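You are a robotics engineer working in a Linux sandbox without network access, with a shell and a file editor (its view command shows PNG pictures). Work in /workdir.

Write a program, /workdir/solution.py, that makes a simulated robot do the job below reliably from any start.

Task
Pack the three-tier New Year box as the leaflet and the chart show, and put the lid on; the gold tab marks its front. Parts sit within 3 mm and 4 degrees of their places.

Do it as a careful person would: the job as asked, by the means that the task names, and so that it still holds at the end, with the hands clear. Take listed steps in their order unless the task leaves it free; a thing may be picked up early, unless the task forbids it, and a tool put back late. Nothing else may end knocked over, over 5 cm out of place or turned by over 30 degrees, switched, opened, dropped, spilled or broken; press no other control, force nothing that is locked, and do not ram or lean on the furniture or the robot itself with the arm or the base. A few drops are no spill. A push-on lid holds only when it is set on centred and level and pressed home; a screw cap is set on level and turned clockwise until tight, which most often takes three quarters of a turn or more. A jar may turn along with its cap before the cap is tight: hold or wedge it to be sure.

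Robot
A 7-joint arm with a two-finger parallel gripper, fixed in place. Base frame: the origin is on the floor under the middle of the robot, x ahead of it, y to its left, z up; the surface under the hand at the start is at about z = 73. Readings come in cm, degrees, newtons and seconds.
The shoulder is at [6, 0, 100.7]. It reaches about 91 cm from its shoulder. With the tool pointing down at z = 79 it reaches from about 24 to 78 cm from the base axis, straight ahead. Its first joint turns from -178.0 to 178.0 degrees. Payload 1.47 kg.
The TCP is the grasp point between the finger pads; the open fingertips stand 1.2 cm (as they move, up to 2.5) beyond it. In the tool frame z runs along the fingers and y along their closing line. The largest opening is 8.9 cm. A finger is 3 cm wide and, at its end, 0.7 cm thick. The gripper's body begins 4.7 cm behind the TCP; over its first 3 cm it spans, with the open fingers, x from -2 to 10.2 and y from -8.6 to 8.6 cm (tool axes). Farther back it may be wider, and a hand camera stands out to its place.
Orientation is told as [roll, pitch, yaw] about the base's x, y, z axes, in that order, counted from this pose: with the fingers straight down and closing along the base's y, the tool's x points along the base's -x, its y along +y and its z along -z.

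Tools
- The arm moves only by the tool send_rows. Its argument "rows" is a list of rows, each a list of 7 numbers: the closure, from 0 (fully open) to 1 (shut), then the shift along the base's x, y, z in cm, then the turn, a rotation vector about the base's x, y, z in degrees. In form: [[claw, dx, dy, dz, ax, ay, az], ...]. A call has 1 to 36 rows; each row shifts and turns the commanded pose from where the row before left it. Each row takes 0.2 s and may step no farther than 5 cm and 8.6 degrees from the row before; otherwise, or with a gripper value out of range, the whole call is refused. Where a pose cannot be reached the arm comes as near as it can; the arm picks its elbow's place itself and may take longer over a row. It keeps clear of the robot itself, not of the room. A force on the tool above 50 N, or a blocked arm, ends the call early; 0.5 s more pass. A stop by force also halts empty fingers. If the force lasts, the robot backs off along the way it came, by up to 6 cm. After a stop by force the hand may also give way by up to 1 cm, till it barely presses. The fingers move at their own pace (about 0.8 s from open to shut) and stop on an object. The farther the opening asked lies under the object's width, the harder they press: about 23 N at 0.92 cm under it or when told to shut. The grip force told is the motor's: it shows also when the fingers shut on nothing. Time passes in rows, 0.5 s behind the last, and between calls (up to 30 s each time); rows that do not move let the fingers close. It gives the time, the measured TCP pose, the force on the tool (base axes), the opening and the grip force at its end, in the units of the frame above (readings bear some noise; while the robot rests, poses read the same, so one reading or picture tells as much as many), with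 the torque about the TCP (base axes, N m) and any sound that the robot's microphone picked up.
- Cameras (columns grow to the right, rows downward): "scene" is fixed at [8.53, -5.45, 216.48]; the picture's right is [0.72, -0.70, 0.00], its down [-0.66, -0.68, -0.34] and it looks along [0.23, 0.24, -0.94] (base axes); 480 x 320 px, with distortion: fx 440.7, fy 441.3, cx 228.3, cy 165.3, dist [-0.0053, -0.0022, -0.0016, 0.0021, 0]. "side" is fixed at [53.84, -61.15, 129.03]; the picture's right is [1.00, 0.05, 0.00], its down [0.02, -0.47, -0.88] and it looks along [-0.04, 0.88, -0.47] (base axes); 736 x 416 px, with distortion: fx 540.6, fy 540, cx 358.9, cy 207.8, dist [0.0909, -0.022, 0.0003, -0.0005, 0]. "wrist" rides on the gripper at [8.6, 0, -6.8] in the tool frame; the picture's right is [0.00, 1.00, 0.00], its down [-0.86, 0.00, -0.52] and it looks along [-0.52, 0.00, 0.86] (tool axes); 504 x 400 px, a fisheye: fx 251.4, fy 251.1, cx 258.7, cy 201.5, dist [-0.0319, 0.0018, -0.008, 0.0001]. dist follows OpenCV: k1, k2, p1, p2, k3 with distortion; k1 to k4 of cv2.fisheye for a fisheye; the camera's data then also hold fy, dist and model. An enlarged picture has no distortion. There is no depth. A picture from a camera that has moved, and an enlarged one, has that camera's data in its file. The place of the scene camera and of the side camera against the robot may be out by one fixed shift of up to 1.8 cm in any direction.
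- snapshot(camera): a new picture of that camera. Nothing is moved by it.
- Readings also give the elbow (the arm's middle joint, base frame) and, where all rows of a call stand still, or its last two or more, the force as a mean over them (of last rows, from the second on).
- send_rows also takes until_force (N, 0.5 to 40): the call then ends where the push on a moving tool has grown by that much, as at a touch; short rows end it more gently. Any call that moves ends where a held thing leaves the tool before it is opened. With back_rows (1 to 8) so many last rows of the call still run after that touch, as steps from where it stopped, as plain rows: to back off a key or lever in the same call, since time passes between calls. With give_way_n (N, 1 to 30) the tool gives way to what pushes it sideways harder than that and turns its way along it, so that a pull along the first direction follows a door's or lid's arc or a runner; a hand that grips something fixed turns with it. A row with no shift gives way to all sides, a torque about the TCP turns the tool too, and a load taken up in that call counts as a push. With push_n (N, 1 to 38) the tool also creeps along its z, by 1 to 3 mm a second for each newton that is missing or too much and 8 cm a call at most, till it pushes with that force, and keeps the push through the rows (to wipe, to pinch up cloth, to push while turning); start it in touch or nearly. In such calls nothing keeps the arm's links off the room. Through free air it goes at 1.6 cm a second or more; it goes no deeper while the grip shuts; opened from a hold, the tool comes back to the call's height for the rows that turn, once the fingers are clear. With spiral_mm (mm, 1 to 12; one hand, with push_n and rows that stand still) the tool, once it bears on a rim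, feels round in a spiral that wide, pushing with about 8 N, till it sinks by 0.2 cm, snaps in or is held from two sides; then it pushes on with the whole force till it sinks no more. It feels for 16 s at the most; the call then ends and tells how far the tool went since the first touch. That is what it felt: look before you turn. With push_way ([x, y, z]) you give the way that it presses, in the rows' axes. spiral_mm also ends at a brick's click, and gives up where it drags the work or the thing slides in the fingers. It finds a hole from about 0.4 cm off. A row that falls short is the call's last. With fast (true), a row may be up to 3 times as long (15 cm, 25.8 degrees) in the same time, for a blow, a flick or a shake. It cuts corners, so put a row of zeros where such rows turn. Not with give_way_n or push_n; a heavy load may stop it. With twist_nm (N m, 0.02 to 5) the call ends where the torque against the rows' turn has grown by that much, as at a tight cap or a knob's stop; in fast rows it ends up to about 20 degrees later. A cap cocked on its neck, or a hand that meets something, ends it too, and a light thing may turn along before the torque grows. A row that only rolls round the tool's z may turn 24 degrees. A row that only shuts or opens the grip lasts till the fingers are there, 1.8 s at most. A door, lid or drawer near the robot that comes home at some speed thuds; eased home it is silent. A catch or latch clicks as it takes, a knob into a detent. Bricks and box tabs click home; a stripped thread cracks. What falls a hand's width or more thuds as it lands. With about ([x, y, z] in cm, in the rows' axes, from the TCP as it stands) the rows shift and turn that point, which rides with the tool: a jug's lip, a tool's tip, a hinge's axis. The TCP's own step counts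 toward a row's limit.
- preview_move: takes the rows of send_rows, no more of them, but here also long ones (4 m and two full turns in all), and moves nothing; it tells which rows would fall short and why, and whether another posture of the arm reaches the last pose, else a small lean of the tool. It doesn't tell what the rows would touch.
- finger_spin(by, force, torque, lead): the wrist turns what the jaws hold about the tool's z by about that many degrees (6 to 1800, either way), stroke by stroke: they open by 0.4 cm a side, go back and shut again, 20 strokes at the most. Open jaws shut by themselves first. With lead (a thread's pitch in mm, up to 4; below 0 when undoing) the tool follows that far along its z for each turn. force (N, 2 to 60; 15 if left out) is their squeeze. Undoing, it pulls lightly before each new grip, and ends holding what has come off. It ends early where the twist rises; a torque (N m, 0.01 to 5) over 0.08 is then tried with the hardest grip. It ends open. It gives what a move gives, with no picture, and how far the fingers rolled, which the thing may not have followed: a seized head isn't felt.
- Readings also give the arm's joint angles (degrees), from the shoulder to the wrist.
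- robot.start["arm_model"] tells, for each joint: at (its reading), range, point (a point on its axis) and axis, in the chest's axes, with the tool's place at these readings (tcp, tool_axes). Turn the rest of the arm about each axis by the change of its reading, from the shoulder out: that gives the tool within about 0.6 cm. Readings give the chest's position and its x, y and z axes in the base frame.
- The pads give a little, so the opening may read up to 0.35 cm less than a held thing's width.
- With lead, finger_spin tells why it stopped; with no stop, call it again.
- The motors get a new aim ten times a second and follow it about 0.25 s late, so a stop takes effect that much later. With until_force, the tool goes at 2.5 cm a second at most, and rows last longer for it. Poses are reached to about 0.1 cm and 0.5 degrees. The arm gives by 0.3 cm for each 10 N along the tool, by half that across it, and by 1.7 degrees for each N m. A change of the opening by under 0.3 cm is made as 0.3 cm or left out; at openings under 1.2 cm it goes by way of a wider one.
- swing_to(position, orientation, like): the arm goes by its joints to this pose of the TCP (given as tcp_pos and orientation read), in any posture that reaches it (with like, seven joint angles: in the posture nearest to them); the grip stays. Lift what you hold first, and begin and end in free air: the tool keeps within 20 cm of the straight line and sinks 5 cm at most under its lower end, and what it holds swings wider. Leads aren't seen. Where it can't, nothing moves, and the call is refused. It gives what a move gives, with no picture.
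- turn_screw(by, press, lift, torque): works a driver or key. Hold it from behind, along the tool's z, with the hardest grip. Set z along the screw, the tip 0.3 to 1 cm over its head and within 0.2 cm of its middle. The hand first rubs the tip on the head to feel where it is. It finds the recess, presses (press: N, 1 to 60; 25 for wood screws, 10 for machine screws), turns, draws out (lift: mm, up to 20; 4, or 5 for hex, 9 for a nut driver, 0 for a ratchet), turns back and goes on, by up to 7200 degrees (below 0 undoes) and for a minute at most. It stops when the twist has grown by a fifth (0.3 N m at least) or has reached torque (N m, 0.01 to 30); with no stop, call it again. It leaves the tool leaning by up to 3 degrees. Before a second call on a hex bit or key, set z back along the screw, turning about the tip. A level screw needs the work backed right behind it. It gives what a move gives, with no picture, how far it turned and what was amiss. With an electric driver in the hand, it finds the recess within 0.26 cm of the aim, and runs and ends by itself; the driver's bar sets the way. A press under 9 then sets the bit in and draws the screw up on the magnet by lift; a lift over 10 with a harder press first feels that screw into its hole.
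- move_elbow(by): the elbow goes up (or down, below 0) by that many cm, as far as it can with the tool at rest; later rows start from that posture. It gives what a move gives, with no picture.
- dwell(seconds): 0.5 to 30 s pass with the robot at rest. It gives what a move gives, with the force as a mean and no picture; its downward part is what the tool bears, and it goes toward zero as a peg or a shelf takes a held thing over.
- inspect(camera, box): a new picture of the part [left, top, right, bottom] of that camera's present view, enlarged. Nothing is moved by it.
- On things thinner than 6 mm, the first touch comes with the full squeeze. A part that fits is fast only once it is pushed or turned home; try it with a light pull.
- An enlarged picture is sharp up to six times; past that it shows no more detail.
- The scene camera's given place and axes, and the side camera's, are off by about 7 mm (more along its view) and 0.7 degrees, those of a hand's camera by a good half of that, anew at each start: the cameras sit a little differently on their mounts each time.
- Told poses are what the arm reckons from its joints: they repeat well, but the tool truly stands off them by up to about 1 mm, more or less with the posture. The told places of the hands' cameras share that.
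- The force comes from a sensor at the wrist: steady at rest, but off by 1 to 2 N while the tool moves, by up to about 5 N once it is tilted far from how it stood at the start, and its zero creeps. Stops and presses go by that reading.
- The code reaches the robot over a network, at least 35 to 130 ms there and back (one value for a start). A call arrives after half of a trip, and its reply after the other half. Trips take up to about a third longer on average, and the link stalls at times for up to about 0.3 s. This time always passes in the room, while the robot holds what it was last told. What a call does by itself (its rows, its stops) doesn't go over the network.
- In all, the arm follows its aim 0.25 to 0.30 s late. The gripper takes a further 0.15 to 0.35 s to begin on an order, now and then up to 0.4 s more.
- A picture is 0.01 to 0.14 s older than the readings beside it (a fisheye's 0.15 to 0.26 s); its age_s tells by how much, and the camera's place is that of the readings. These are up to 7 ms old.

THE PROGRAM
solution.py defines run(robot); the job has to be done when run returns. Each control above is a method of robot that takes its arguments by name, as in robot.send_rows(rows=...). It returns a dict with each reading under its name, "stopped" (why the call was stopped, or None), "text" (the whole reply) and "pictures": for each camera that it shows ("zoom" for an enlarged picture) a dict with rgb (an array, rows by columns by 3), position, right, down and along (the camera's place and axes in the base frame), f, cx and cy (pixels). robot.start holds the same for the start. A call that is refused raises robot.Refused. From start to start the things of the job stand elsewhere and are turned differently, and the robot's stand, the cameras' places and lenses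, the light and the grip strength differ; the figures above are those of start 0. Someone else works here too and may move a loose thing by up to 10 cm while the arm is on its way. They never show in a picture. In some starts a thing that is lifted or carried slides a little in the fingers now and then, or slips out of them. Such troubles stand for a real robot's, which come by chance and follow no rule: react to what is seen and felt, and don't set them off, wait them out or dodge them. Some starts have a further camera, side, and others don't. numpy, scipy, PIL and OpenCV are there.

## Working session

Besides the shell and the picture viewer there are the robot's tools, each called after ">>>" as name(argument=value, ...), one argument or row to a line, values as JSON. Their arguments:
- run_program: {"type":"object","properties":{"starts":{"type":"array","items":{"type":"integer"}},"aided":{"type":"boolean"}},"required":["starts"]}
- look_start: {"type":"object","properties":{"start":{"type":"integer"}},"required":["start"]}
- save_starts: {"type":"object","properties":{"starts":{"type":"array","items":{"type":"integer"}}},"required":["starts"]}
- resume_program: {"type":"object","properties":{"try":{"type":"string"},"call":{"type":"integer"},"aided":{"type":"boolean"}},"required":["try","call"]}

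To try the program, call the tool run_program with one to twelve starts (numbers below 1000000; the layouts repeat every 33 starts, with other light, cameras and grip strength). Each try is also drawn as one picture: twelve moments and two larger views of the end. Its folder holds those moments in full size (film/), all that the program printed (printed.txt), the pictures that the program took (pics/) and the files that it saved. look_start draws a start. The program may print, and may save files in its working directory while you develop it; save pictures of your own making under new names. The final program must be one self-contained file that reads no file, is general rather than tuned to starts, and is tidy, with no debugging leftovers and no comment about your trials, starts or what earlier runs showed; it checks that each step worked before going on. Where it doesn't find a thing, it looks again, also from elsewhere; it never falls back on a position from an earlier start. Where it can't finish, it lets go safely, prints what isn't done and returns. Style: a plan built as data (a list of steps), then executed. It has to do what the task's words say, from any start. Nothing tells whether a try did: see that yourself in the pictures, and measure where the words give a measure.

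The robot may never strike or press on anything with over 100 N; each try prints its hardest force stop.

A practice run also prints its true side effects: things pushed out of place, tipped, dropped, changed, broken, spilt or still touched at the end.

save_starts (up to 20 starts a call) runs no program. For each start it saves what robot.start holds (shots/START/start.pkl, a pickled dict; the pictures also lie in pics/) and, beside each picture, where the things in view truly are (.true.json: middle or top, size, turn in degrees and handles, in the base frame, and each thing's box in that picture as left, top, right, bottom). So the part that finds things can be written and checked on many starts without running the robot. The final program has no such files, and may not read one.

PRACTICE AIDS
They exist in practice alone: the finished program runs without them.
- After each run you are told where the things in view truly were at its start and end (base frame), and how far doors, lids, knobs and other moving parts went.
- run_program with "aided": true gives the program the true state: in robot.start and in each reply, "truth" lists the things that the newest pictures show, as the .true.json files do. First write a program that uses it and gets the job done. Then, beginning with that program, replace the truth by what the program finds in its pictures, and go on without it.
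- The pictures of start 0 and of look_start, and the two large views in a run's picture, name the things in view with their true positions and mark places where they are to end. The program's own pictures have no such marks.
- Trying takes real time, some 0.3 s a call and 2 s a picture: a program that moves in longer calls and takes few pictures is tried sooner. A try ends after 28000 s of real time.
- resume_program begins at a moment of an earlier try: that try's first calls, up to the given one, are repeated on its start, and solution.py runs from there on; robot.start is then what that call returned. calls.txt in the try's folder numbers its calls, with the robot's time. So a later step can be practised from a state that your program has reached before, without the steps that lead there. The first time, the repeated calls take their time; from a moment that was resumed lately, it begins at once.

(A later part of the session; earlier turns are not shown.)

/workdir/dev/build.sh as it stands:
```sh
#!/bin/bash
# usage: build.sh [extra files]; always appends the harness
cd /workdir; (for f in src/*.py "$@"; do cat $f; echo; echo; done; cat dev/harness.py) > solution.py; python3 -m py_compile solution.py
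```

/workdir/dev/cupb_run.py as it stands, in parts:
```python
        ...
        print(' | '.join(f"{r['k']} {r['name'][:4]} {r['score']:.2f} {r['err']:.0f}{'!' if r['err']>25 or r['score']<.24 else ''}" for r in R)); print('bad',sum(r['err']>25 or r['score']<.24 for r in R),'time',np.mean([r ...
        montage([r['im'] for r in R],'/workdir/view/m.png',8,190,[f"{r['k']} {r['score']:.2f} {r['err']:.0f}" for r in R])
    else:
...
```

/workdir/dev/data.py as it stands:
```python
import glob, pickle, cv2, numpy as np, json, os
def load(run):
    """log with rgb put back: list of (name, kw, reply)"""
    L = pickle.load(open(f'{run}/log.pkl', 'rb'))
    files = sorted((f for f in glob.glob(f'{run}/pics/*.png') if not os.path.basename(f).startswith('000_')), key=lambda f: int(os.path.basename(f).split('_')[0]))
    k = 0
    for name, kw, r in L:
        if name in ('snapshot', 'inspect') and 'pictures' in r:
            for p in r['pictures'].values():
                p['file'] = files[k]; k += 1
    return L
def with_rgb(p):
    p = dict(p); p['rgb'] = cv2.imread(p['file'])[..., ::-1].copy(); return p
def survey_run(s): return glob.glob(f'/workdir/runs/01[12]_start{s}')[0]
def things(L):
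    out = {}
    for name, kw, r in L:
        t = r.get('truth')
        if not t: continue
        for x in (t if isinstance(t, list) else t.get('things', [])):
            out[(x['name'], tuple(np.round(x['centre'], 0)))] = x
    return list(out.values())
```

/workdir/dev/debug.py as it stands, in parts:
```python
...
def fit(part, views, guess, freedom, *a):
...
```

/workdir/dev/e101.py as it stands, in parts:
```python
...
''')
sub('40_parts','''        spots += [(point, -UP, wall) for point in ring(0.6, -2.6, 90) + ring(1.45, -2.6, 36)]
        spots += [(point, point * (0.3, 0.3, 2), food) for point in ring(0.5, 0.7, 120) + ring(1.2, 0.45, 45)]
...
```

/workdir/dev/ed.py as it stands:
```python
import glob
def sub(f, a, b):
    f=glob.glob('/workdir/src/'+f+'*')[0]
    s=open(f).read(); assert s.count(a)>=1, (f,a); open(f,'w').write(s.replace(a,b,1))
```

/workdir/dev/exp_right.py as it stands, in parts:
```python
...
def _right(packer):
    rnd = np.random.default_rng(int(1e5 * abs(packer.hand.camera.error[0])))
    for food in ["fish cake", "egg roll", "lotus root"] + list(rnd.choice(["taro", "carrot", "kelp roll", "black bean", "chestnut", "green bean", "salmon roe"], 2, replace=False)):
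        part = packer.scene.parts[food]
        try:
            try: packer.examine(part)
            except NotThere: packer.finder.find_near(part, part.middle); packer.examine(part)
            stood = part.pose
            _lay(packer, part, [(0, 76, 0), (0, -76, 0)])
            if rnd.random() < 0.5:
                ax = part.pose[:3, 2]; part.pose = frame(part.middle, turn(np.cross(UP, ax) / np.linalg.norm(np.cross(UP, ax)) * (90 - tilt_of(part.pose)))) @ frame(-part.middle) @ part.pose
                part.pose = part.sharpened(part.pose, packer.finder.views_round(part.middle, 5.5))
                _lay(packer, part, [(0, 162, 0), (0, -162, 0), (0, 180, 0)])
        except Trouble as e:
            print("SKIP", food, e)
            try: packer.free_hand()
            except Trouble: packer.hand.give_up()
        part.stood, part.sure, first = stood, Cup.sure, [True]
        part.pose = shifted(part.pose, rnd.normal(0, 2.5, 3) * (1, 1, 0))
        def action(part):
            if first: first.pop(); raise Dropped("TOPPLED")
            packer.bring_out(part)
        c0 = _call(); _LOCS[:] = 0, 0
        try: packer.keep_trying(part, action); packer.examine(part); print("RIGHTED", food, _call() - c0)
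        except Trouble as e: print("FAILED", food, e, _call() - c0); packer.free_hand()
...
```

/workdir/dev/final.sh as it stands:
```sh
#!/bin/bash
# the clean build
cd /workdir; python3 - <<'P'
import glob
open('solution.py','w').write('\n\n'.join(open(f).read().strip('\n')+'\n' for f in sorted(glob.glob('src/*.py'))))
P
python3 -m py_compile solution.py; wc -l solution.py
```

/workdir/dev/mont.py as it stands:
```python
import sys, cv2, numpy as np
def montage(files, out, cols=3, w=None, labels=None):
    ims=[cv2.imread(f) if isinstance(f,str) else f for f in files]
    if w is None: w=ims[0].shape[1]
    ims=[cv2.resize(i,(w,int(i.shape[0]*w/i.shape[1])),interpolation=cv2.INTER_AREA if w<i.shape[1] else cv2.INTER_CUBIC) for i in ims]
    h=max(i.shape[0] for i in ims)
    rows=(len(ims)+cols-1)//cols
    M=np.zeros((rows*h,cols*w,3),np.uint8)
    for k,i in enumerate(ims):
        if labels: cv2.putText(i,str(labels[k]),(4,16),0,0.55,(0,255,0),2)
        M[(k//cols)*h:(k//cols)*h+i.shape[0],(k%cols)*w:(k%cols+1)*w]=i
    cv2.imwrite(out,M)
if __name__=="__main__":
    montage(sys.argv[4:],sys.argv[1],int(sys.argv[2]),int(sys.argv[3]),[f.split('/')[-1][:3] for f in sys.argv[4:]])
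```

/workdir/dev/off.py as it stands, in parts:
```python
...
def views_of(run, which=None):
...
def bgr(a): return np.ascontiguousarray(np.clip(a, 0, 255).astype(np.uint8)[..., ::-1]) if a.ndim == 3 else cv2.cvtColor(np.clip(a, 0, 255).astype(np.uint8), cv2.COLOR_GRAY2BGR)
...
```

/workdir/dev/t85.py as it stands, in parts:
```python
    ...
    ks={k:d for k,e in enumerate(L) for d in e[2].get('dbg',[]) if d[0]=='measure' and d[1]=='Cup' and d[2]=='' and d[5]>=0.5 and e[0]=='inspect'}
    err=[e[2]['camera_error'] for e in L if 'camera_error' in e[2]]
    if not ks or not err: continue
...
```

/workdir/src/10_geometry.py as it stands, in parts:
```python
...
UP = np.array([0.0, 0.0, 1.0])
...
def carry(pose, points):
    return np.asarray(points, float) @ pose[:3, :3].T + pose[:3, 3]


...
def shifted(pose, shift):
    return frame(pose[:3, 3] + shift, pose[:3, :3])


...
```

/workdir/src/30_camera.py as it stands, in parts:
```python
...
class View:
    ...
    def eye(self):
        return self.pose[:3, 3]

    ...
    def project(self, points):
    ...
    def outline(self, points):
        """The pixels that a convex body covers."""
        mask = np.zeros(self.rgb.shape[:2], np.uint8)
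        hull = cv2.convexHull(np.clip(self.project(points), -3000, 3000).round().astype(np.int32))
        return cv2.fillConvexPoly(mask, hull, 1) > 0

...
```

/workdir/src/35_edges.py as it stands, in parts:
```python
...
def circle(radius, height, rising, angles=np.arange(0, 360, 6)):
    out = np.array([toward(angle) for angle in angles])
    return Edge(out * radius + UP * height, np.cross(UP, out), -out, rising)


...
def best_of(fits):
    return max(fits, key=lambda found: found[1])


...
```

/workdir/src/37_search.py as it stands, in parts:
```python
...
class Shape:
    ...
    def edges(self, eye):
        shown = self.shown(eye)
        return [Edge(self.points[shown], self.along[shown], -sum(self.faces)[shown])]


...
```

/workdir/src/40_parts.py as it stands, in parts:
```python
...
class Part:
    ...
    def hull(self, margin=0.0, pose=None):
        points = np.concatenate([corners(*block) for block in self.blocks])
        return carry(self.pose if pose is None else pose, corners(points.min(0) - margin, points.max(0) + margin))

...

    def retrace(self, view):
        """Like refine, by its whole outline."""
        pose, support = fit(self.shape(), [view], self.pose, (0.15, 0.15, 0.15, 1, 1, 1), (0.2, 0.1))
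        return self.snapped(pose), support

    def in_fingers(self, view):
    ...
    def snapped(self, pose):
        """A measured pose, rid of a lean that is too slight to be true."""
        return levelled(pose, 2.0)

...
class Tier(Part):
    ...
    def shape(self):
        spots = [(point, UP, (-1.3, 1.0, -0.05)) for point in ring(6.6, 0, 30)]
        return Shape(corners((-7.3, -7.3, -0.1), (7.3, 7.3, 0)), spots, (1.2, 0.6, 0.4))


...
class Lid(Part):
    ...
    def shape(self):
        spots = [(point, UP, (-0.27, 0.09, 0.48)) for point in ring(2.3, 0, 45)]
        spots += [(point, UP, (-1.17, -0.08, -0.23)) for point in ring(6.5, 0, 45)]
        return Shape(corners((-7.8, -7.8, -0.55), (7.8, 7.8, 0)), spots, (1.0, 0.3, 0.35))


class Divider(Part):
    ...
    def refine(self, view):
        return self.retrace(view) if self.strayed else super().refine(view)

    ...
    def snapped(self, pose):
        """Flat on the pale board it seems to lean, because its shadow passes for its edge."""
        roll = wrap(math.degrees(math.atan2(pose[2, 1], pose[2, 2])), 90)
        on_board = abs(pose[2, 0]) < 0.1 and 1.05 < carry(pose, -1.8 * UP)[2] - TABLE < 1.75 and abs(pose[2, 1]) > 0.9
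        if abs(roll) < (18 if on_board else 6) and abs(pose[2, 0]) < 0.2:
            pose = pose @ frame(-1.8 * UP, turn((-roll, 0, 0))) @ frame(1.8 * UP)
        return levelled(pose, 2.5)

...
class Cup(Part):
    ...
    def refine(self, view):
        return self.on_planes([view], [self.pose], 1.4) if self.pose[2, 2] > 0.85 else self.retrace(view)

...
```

```bash
cd /workdir/dev; cat > t86.py <<'P'
from off import *
ims=[];labs=[]
for s,ks in ((153,(176,212,286,132)),(151,(252,203)),(149,(128,396,306))):
    run=f'/workdir/runs/046_start{s}'; V,L=views_of(run,set(ks)); V[0].camera.error=[e[2]['camera_error'] for e in L if 'camera_error' in e[2]][-1]
    for v in V:
        d=[d for d in L[v.call][2]['dbg'] if d[0]=='retrace'][0]; cup=Cup(d[2],d[3]); im=bgr(v.rgb)
        for pose,c in ((d[3],(0,255,0)),(d[4],(0,0,255))):
            e=cup.shape().edges(carry(np.linalg.inv(pose),v.eye))[0]
            for p in v.project(carry(pose,e.points)): cv2.circle(im,tuple(int(x) for x in p),4,c,-1)
        ims.append(im); labs.append(f'{s}:{v.call} {d[5]:.2f}')
montage(ims,'/workdir/view/m.png',5,300,labs)
P
python3 t86.py
```

```text
(no output)
```

View /workdir/view/m.png

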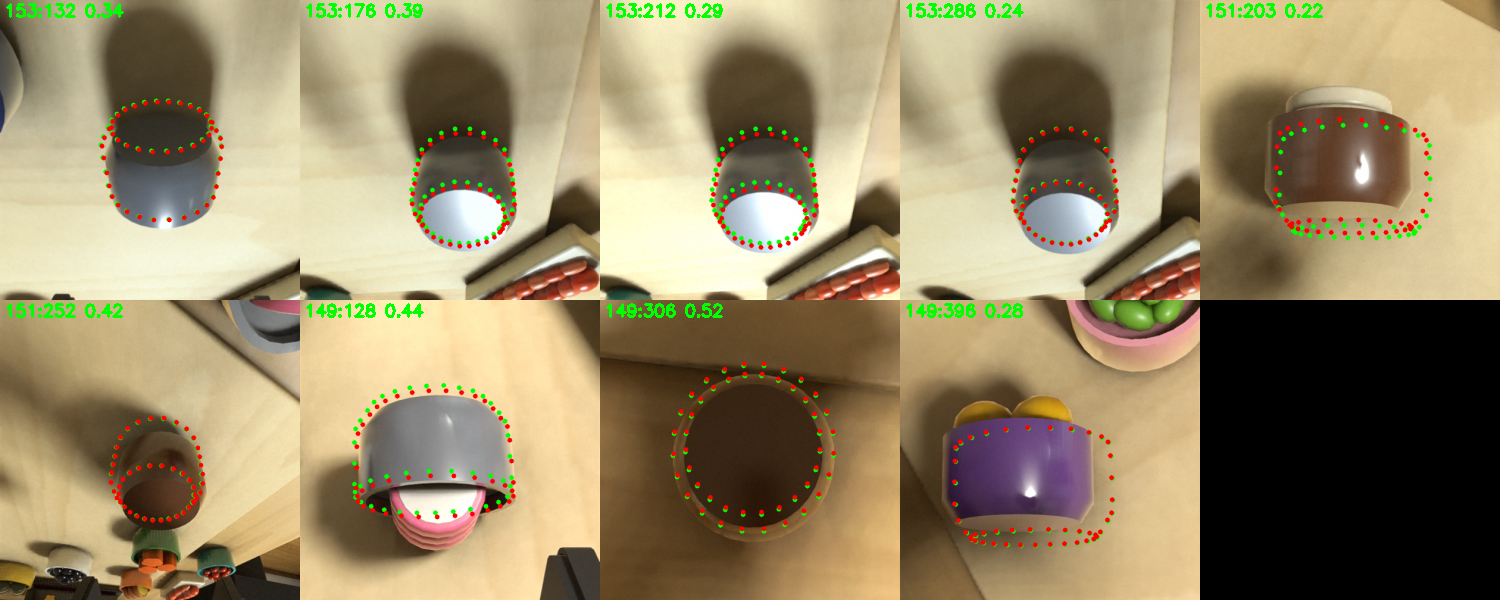

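```bash
cd /workdir/dev; cat > t87.py <<'P'
from off import *
ims=[];labs=[]
for s in (149,151,153):
    run=f'/workdir/runs/046_start{s}'; L=load(run); ks={k for k,e in enumerate(L) if any(d[0]=='retrace' for d in e[2].get('dbg',[]))}
    V,L=views_of(run,ks); V[0].camera.error=[e[2]['camera_error'] for e in L if 'camera_error' in e[2]][-1]
    for v in V:
        d=[d for d in L[v.call][2]['dbg'] if d[0]=='retrace'][0]; cup=Cup(d[2],d[3]); sh=cup.shape()
        wide=fit(sh,[v],cup.pose,(0.3,0.3,0.3,2,2,0),(0.5,0.3,0.15,0.1))
        across=v.pose[:3,:2].T
        multi=best_of(fit(sh,[v],shifted(cup.pose,o),(0.15,0.15,0.15,1,1,1),(0.2,0.1)) for o in [0*UP]+[a*k for a in np.eye(3) for k in (0.4,-0.4)])
        multi2=best_of(fit(sh,[v],shifted(cup.pose,o),(0.2,0.2,0.2,1,1,0),(0.35,0.2,0.1)) for o in [0*UP]+[a*k for a in np.eye(3) for k in (0.4,-0.4)])
        far=best_of(fit(sh,[v],shifted(cup.pose,o+(2.5,1.5,0)),(0.2,0.2,0.2,1,1,0),(0.35,0.2,0.1)) for o in [0*UP]+[a*k for a in np.eye(3) for k in (0.4,-0.4)])
        t=[x for x in L[v.call][2].get('truth') or [] if d[2] in x['name']]
        mid=lambda p: np.round(cup.hull(pose=p).mean(0)-t[0]['centre'],1) if t else np.round(p[:3,3]-cup.position,1)
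        print(s,v.call,d[2][:5],'T' if t else 'd','old %.2f'%d[5],mid(d[4]),'wide %.2f'%wide[1],mid(wide[0]),'multi %.2f'%multi[1],mid(multi[0]),'m2 %.2f'%multi2[1],mid(multi2[0]),'false %.2f'%far[1])
P
python3 t87.py | sed 's/  */ /g'
```

```text
149 128 fish d old 0.44 [-0. 0.1 -0.1] wide 0.87 [-0.1 0.2 -0.2] multi 0.84 [-0.1 0.3 -0. ] m2 0.84 [-0. 0.1 -0.4] false 0.48
149 164 fish d old 0.47 [-0. 0.1 -0.1] wide 0.82 [-0.1 0.2 -0.2] multi 0.82 [-0.1 0.3 -0. ] m2 0.80 [-0.1 0.2 -0.2] false 0.45
149 234 egg r d old 0.87 [-0.1 -0. -0. ] wide 0.69 [ 0.1 0.2 -0.2] multi 0.87 [-0.1 -0. -0. ] m2 0.87 [-0.1 -0. -0. ] false 0.53
149 306 lotus T old 0.52 [ 0.1 -0.1 0.4] wide 0.98 [-0.2 -0.1 0.4] multi 0.98 [-0.2 -0.1 0.4] m2 1.00 [-0.2 -0.1 0.5] false 0.14
149 351 lotus T old 0.76 [-0.1 0. -0. ] wide 0.84 [-0.1 0.1 0. ] multi 0.76 [-0.1 0. -0. ] m2 0.89 [-0.1 0.1 -0. ] false 0.56
149 396 chest T old 0.28 [-1. -0.3 0.5] wide 0.96 [-0.3 -0. 0.1] multi 0.61 [-0.5 -0.2 0.4] m2 0.85 [-0.3 -0.1 0.3] false 0.35
149 440 chest d old 0.70 [-0.2 0.2 -0.1] wide 0.96 [-0.2 0.2 -0. ] multi 0.78 [-0.1 0.1 -0.2] m2 0.96 [-0.2 0.2 -0. ] false 0.24
149 484 chest T old 0.73 [-0.1 -0.1 0.1] wide 0.78 [-0.1 -0.1 0.1] multi 0.73 [-0.1 -0.1 0.1] m2 0.84 [-0.1 -0.1 0.1] false 0.16
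149 556 kelp T old 0.72 [-0. -0.1 0.1] wide 0.77 [ 0. -0. 0.2] multi 0.74 [0.2 0. 0.3] m2 0.77 [ 0. -0. 0.2] false 0.56
151 159 egg r d old 0.93 [-0. -0. 0.2] wide 0.90 [-0. -0.1 0.2] multi 0.93 [-0. -0. 0.2] m2 0.91 [-0. -0.1 0.2] false 0.55
151 203 lotus T old 0.22 [-0.7 0.4 0.5] wide 0.35 [-0.4 0.3 0.8] multi 0.30 [-0.5 0.4 0.5] m2 0.52 [-0.5 -0.1 0.5] false 0.31
151 252 lotus T old 0.42 [ 0.3 -0.2 -0.2] wide 0.85 [0. 0. 0.2] multi 0.48 [-0.1 -0.2 -0.2] m2 0.83 [ 0. -0. 0.3] false 0.31
151 290 lotus T old 0.42 [ 0.3 -0.1 -0.2] wide 0.83 [0. 0. 0.2] multi 0.69 [ 0.1 -0.1 0.3] m2 0.85 [-0. 0. 0.2] false 0.31
151 337 lotus T old 0.64 [0.3 0. 0.2] wide 0.88 [-0. -0. 0.2] multi 0.90 [-0.1 -0. 0.2] m2 0.95 [-0.1 -0. 0.2] false 0.59
151 409 taro T old 0.86 [-0.1 0.1 0.1] wide 0.85 [-0.1 0. 0.1] multi 0.86 [-0.1 0.1 0.1] m2 0.86 [-0.1 0. 0.1] false 0.39
151 449 taro T old 0.84 [-0.1 0. 0.1] wide 0.80 [-0.1 0. 0.1] multi 0.84 [-0.1 0. 0.1] m2 0.89 [-0.2 0. 0.1] false 0.32
151 520 green d old 0.79 [-0. -0.1 0. ] wide 0.93 [-0.1 -0.2 -0. ] multi 0.79 [-0. -0.1 0. ] m2 0.90 [ 0. -0. 0.] false 0.56
153 132 fish d old 0.34 [-0.1 -0. -0. ] wide 0.90 [-0.5 -0. -0.1] multi 0.92 [-0.5 -0. -0. ] m2 0.92 [-0.5 -0. -0.1] false 0.24
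153 176 fish d old 0.39 [-0.1 -0. 0.1] wide 0.98 [-0.1 -0. 0.4] multi 0.96 [-0. -0. 0.5] m2 0.96 [-0.1 -0. 0.4] false 0.20
153 212 fish d old 0.29 [-0.1 -0. 0.2] wide 1.00 [-0.1 -0.1 0.5] multi 0.98 [-0.1 -0.1 0.5] m2 0.98 [-0.1 -0.1 0.5] false 0.22
153 250 fish d old 0.27 [ 0. -0.1 0.1] wide 0.96 [-0.2 -0.1 0.5] multi 0.90 [-0.2 -0.1 0.5] m2 0.94 [-0.2 -0.1 0.5] false 0.20
153 286 fish d old 0.24 [-0. -0. 0.] wide 0.96 [-0.2 -0. 0.5] multi 0.94 [-0.1 -0. 0.5] m2 0.96 [-0.2 -0. 0.5] false 0.18
153 340 egg r d old 0.91 [ 0. -0. 0.2] wide 0.86 [ 0. -0. 0.2] multi 0.91 [ 0. -0. 0.2] m2 0.91 [ 0. -0. 0.2] false 0.27
153 412 lotus T old 0.82 [-0.1 -0. -0.1] wide 0.87 [-0.1 -0. -0.1] multi 0.82 [-0.1 -0. -0.1] m2 0.87 [-0.2 0. -0.1] false 0.28
153 530 green d old 0.91 [-0.1 0. 0. ] wide 0.89 [-0.1 0. 0. ] multi 0.91 [-0.1 0. 0. ] m2 0.96 [-0.1 0. 0.1] false 0.38
```

```bash
cd /workdir/dev; cat > e104.py <<'P'
from ed import sub
sub('40_parts','''    def retrace(self, view):
        """Like refine, by its whole outline."""
        pose, support = fit(self.shape(), [view], self.pose, (0.15, 0.15, 0.15, 1, 1, 1), (0.2, 0.1))
        return self.snapped(pose), support
''','''    def retrace(self, view, leeway, reaches):
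        """Like refine, by its whole outline."""
        pose, support = fit(self.shape(), [view], self.pose, leeway * np.array([0.15, 0.15, 0.15, 1, 1, 1]), reaches)
        return self.snapped(pose), support
''')
sub('40_parts','''return self.retrace(view) if self.strayed else''','''return self.retrace(view, 1, (0.2, 0.1)) if self.strayed else''')
sub('40_parts','''> 0.85 else self.retrace(view)''','''> 0.85 else self.retrace(view, 2, (0.5, 0.3, 0.15, 0.1))''')
P
python3 e104.py; sed -i 's/for food in \["fish cake", "egg roll", "lotus root"\] + list(rnd.choice(\["taro", "carrot", "kelp roll", "black bean", "chestnut", "green bean", "salmon roe"\], 2, replace=False))/for food in ["fish cake", "black bean"] + list(rnd.choice(["taro", "carrot", "kelp roll", "lotus root", "egg roll", "salmon roe"], 2, replace=False))/; s/rnd.random() < 0.5/rnd.random() < 0.7/' exp_right.py; ./build.sh dev/debug.py dev/exp_topple.py dev/exp_right.py dev/state.py; grep -n "lotus root: the arm did not" -B8 ../runs/046_start153/printed.txt | cut -c1-220
```

```text
171-   [398] measure Cup : at [ 28.98 -11.36  75.51] yaw 0.0 tilt 24.0 d [-1.53 -1.52 -0.59] sup 0.20
172-   [404] likeliest 206000: at [ 55.21 -10.7   76.37] up [-0.99 -0.12  0.01] score 0.40
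173-   [410] likeliest 32660: at [ 55.12 -10.76  76.35] up [-0.95 -0.32  0.03] score 0.49
174-   [410] LOCATED lotus root middle [ 55.88 -11.22  76.3 ] up [ 1. -0. -0.] score 0.49 truth ([55.9, -11.2, 76.3], 90)
175-   [410] NEXT lotus root of 76 ways: width 4.55 open 7.0 pick [ 54.74 -10.58  77.22] up [ 0.77  0.   -0.64] -> place [ 60.82 -28.93  77.08] up [-0.31  0.   -0.95] part up [0.37 0.   0.93]
176-   [412] retrace Cup lotus root: at [ 55.04 -10.8   76.24] yaw 150.3 tilt 90.0 d [-0.06 -0.04  0.12] sup 0.82
177-   [412] refine Cup lotus root: at [ 55.04 -10.8   76.24] yaw 150.3 tilt 90.0 d [-0.06 -0.04  0.12] sup 0.82
178-   [414] lower f4.0: 0.03 over; side [0.06 0.  ] [ 0.08 -0.1  -0.15] F [0.0, -0.4, 0.0] roll 17 
179:lotus root: the arm did not get to its goal
```

>>> run_program(
  starts=[153,165,167],
  aided=true,
)

```text
start 153: the program ran to its end; ended at 1360 s after 560 calls; force stops 0; side effects: none; picture: runs/047_start153/film.png
truly, at the start (base frame, cm): footed bottom tier middle [56.7, 12.6, 76.5], turned -89.0 degrees; lacquer tier middle [43.0, 31.4, 75.9], turned -93.0 degrees; lacquer tier middle [62.0, 31.4, 75.9], turned -89.0 degrees; lacquer lid middle [60.3, 52.7, 74.6], turned -93.0 degrees; long divider middle [48.3, 51.4, 75.6], turned -95.0 degrees; long divider middle [45.3, 51.6, 75.6], turned -95.0 degrees; long divider middle [42.3, 51.9, 75.6], turned -95.0 degrees; long divider middle [39.3, 52.1, 75.6], turned -95.0 degrees; long divider middle [36.3, 52.3, 75.6], turned -95.0 degrees; short divider middle [33.3, 52.8, 75.6], turned -95.0 degrees; taro cup middle [61.1, -17.3, 75.8], turned 159.0 degrees; carrot cup middle [72.5, -9.7, 74.8], turned -174.0 degrees; lotus root cup middle [37.2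, 11.2, 74.8], turned 72.0 degrees; kelp roll cup middle [57.2, -43.5, 74.8], turned -19.0 degrees; black bean cup middle [35.5, -0.9, 74.8], turned 95.0 degrees; chestnut cup middle [33.9, -21.6, 74.8], turned -130.0 degrees
truly, at the end (base frame, cm): footed bottom tier middle [56.7, 12.6, 76.5], turned -89.0 degrees; lacquer tier middle [43.0, 31.4, 75.9], turned -93.0 degrees; lacquer tier middle [62.0, 31.4, 75.9], turned -89.0 degrees; lacquer lid middle [60.3, 52.7, 74.6], turned -93.0 degrees; long divider middle [48.3, 51.4, 75.6], turned -95.0 degrees; long divider middle [45.3, 51.6, 75.6], turned -95.0 degrees; long divider middle [42.3, 51.9, 75.6], turned -95.0 degrees; long divider middle [39.3, 52.1, 75.6], turned -95.0 degrees; long divider middle [36.3, 52.3, 75.6], turned -95.0 degrees; short divider middle [33.3, 52.8, 75.6], turned -95.0 degrees; taro cup middle [61.1, -17.3, 75.8], turned 159.0 degrees; carrot cup middle [72.5, -9.7, 74.8], turned -174.0 degrees; lotus root cup middle [42.1, 4.1, 74.8], turned -79.0 degrees; kelp roll cup middle [60.8, -10.3, 75.8], turned 73.0 degrees; black bean cup middle [50.0, -21.2, 75.8], turned 49.0 degrees; chestnut cup middle [33.9, -21.6, 74.8], turned -130.0 degrees

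start 165: the program ran to its end; ended at 1114 s after 476 calls; force stops 0; side effects: none; picture: runs/047_start165/film.png
truly, at the start (base frame, cm): footed bottom tier middle [45.3, 32.3, 76.5], turned 129.0 degrees; lacquer tier middle [24.7, 42.2, 75.9], turned -49.0 degrees; lacquer tier middle [41.5, 57.5, 75.9], turned -44.0 degrees; lacquer lid middle [28.1, 74.2, 74.6], turned -29.0 degrees; long divider middle [17.4, 59.7, 75.6], turned -49.0 degrees; long divider middle [15.2, 57.7, 75.6], turned -49.0 degrees; long divider middle [12.9, 55.7, 75.6], turned -49.0 degrees; long divider middle [10.7, 53.7, 75.6], turned -49.0 degrees; long divider middle [8.4, 51.7, 75.6], turned -49.0 degrees; short divider middle [6.0, 49.9, 75.6], turned -49.0 degrees; taro cup middle [82.1, 7.2, 75.8], turned -40.0 degrees; carrot cup middle [74.9, 15.1, 75.8], turned -50.0 degrees; lotus root cup middle [40.8, 11.1, 74.8], turned 72.0 degrees; kelp roll cup middle [79.7, 0.5, 75.4], turned 147.0 degrees; black bean cup middle [33.3, 22.6, 74.8], turned -164.0 degrees; chestnut cup middle [71.0, 33.3, 74.8], turned 170.0 degrees
truly, at the end (base frame, cm): footed bottom tier middle [45.3, 32.3, 76.5], turned 129.0 degrees; lacquer tier middle [24.7, 42.2, 75.9], turned -49.0 degrees; lacquer tier middle [41.5, 57.5, 75.9], turned -44.0 degrees; lacquer lid middle [28.1, 74.2, 74.6], turned -29.0 degrees; long divider middle [17.4, 59.7, 75.6], turned -49.0 degrees; long divider middle [15.2, 57.7, 75.6], turned -49.0 degrees; long divider middle [12.9, 55.7, 75.6], turned -49.0 degrees; long divider middle [10.7, 53.7, 75.6], turned -49.0 degrees; long divider middle [8.4, 51.7, 75.6], turned -49.0 degrees; short divider middle [6.0, 49.9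, 75.6], turned -49.0 degrees; taro cup middle [82.1, 7.2, 75.8], turned -40.0 degrees; carrot cup middle [74.9, 15.1, 75.8], turned -50.0 degrees; lotus root cup middle [59.7, 9.7, 75.8], turned 41.0 degrees; kelp roll cup middle [62.1, 22.9, 75.8], turned -168.0 degrees; black bean cup middle [66.5, 8.1, 75.8], turned -139.0 degrees; chestnut cup middle [71.0, 33.3, 74.8], turned 170.0 degrees

start 167: the program ran to its end; ended at 1299 s after 535 calls; force stops 0; side effects: none; picture: runs/047_start167/film.png
truly, at the start (base frame, cm): footed bottom tier middle [44.4, 39.6, 76.5], turned -45.0 degrees; lacquer tier middle [22.1, 44.8, 75.9], turned -45.0 degrees; lacquer tier middle [38.0, 59.9, 75.9], turned -44.0 degrees; lacquer lid middle [22.4, 73.7, 74.6], turned -39.0 degrees; long divider middle [14.2, 62.9, 75.6], turned -48.0 degrees; long divider middle [11.9, 60.9, 75.6], turned -48.0 degrees; long divider middle [9.7, 58.9, 75.6], turned -48.0 degrees; long divider middle [7.4, 56.9, 75.6], turned -48.0 degrees; long divider middle [5.2, 54.9, 75.6], turned -48.0 degrees; short divider middle [2.8, 53.1, 75.6], turned -48.0 degrees; taro cup middle [84.3, 24.0, 74.8], turned -25.0 degrees; carrot cup middle [62.8, 45.4, 74.8], turned 20.0 degrees; lotus root cup middle [69.6, 26.3, 75.8], turned 138.0 degrees; kelp roll cup middle [62.0, 21.3, 75.8], turned -179.0 degrees; black bean cup middle [37.9, 23.8, 74.8], turned -123.0 degrees; chestnut cup middle [45.7, 12.2, 74.8], turned -163.0 degrees
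truly, at the end (base frame, cm): footed bottom tier middle [44.4, 39.6, 76.5], turned -45.0 degrees; lacquer tier middle [22.1, 44.8, 75.9], turned -45.0 degrees; lacquer tier middle [38.0, 59.9, 75.9], turned -44.0 degrees; lacquer lid middle [22.4, 73.7, 74.6], turned -39.0 degrees; long divider middle [14.2, 62.9, 75.6], turned -48.0 degrees; long divider middle [11.9, 60.9, 75.6], turned -48.0 degrees; long divider middle [9.7, 58.9, 75.6], turned -48.0 degrees; long divider middle [7.4, 56.9, 75.6], turned -48.0 degrees; long divider middle [5.2, 54.9, 75.6], turned -48.0 degrees; short divider middle [2.8, 53.1, 75.6], turned -48.0 degrees; taro cup middle [50.8, 18.1, 75.8], turned 12.0 degrees; carrot cup middle [62.8, 45.4, 74.8], turned 20.0 degrees; lotus root cup middle [69.7, 26.3, 75.8], turned 138.0 degrees; kelp roll cup middle [62.0, 21.3, 75.8], turned -179.0 degrees; black bean cup middle [61.4, 8.9, 75.8], turned 48.0 degrees; chestnut cup middle [45.7, 12.2, 74.8], turned -163.0 degrees
```

```bash
cd /workdir; for s in 153 165 167; do echo == $s; grep -E "retrace Cup|SKIP|RIGHTED|FAILED|LOCATED|^[a-z ]*: |DRAG" runs/047_start$s/printed.txt | grep -v "^done" | sed -E 's/retrace Cup ([a-z ]*): at.*tilt ([0-9.]*) d.*sup/rt \2/; s/LOCATED [a-z ]* middle \[[^]]*\] up \[[^]]* ([-0-9.]+) *\] score/L up \1/; s/truth.*, ([0-9]+)\)/T\1/; s/ +/ /g; s/truth None//' | cut -c1-80 | tr '\n' '|'; echo; done; dev/final.sh
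```

```text
== 153
 [110] L up 0. 0.52 |fish cake: TOPPLED| [159] L up -0. 0.45 | [161] rt 90.0 0.84|RIGHTED fish cake 58|black bean: TOPPLED| [231] L up 0. 0.58 T90| [233] rt 87.5 0.96|RIGHTED black bean 58| [279] rt 88.5 0.96|kelp roll: TOPPLED| [321] L up -1. 0.41 T180| [323] rt 0.0 0.50| [362] L up 0. 0.52 T90| [364] rt 90.0 0.69|RIGHTED kelp roll 97| [407] rt 89.8 0.57|lotus root: TOPPLED| [451] L up -1. 0.51 T180| [453] rt 0.0 0.96|lotus root: the lotus root slipped out of the fingers| [492] L up -1. 0.35 T180| [494] rt 0.0 0.88| [536] L up 0. 0.43 T90| [538] rt 88.1 0.76|RIGHTED lotus root 143|
== 165
 [101] rt 90.0 0.70|fish cake: TOPPLED| [143] L up -0.98 0.39 | [145] rt 8.9 0.65| [187] L up -1. 0.37 | [189] rt 0.0 0.93| [229] L up -0. 0.38 | [231] rt 90.0 0.87|RIGHTED fish cake 146|black bean: TOPPLED| [304] L up 0. 0.45 T90| [306] rt 90.0 0.93|RIGHTED black bean 58|SKIP kelp roll no way|kelp roll: TOPPLED| [382] L up -0. 0.48 T90| [384] rt 87.8 0.70|RIGHTED kelp roll 56|lotus root: TOPPLED| [452] L up 0. 0.37 T90| [454] rt 90.0 0.93|RIGHTED lotus root 56|
== 167
 [106] rt 89.8 0.28|fish cake: TOPPLED| [148] L up -1. 0.62 | [150] rt 0.0 0.60| [191] L up 0. 0.34 | [193] rt 90.0 0.39|fish cake: the fingers did not get hold of the fish cake| [230] L up -0. 0.36 | [232] rt 88.4 0.87|RIGHTED fish cake 140|black bean: TOPPLED| [303] L up 0. 0.53 T90| [305] rt 90.0 0.86|RIGHTED black bean 60|taro: TOPPLED| [375] L up 0. 0.52 T90| [377] rt 90.0 0.82|RIGHTED taro 58| [421] rt 90.0 0.98|salmon roe: TOPPLED| [465] L up -1. 0.61 | [467] rt 3.3 0.87| [509] L up 0. 0.51 | [511] rt 88.4 0.80|RIGHTED salmon roe 104|
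2286 solution.py
```

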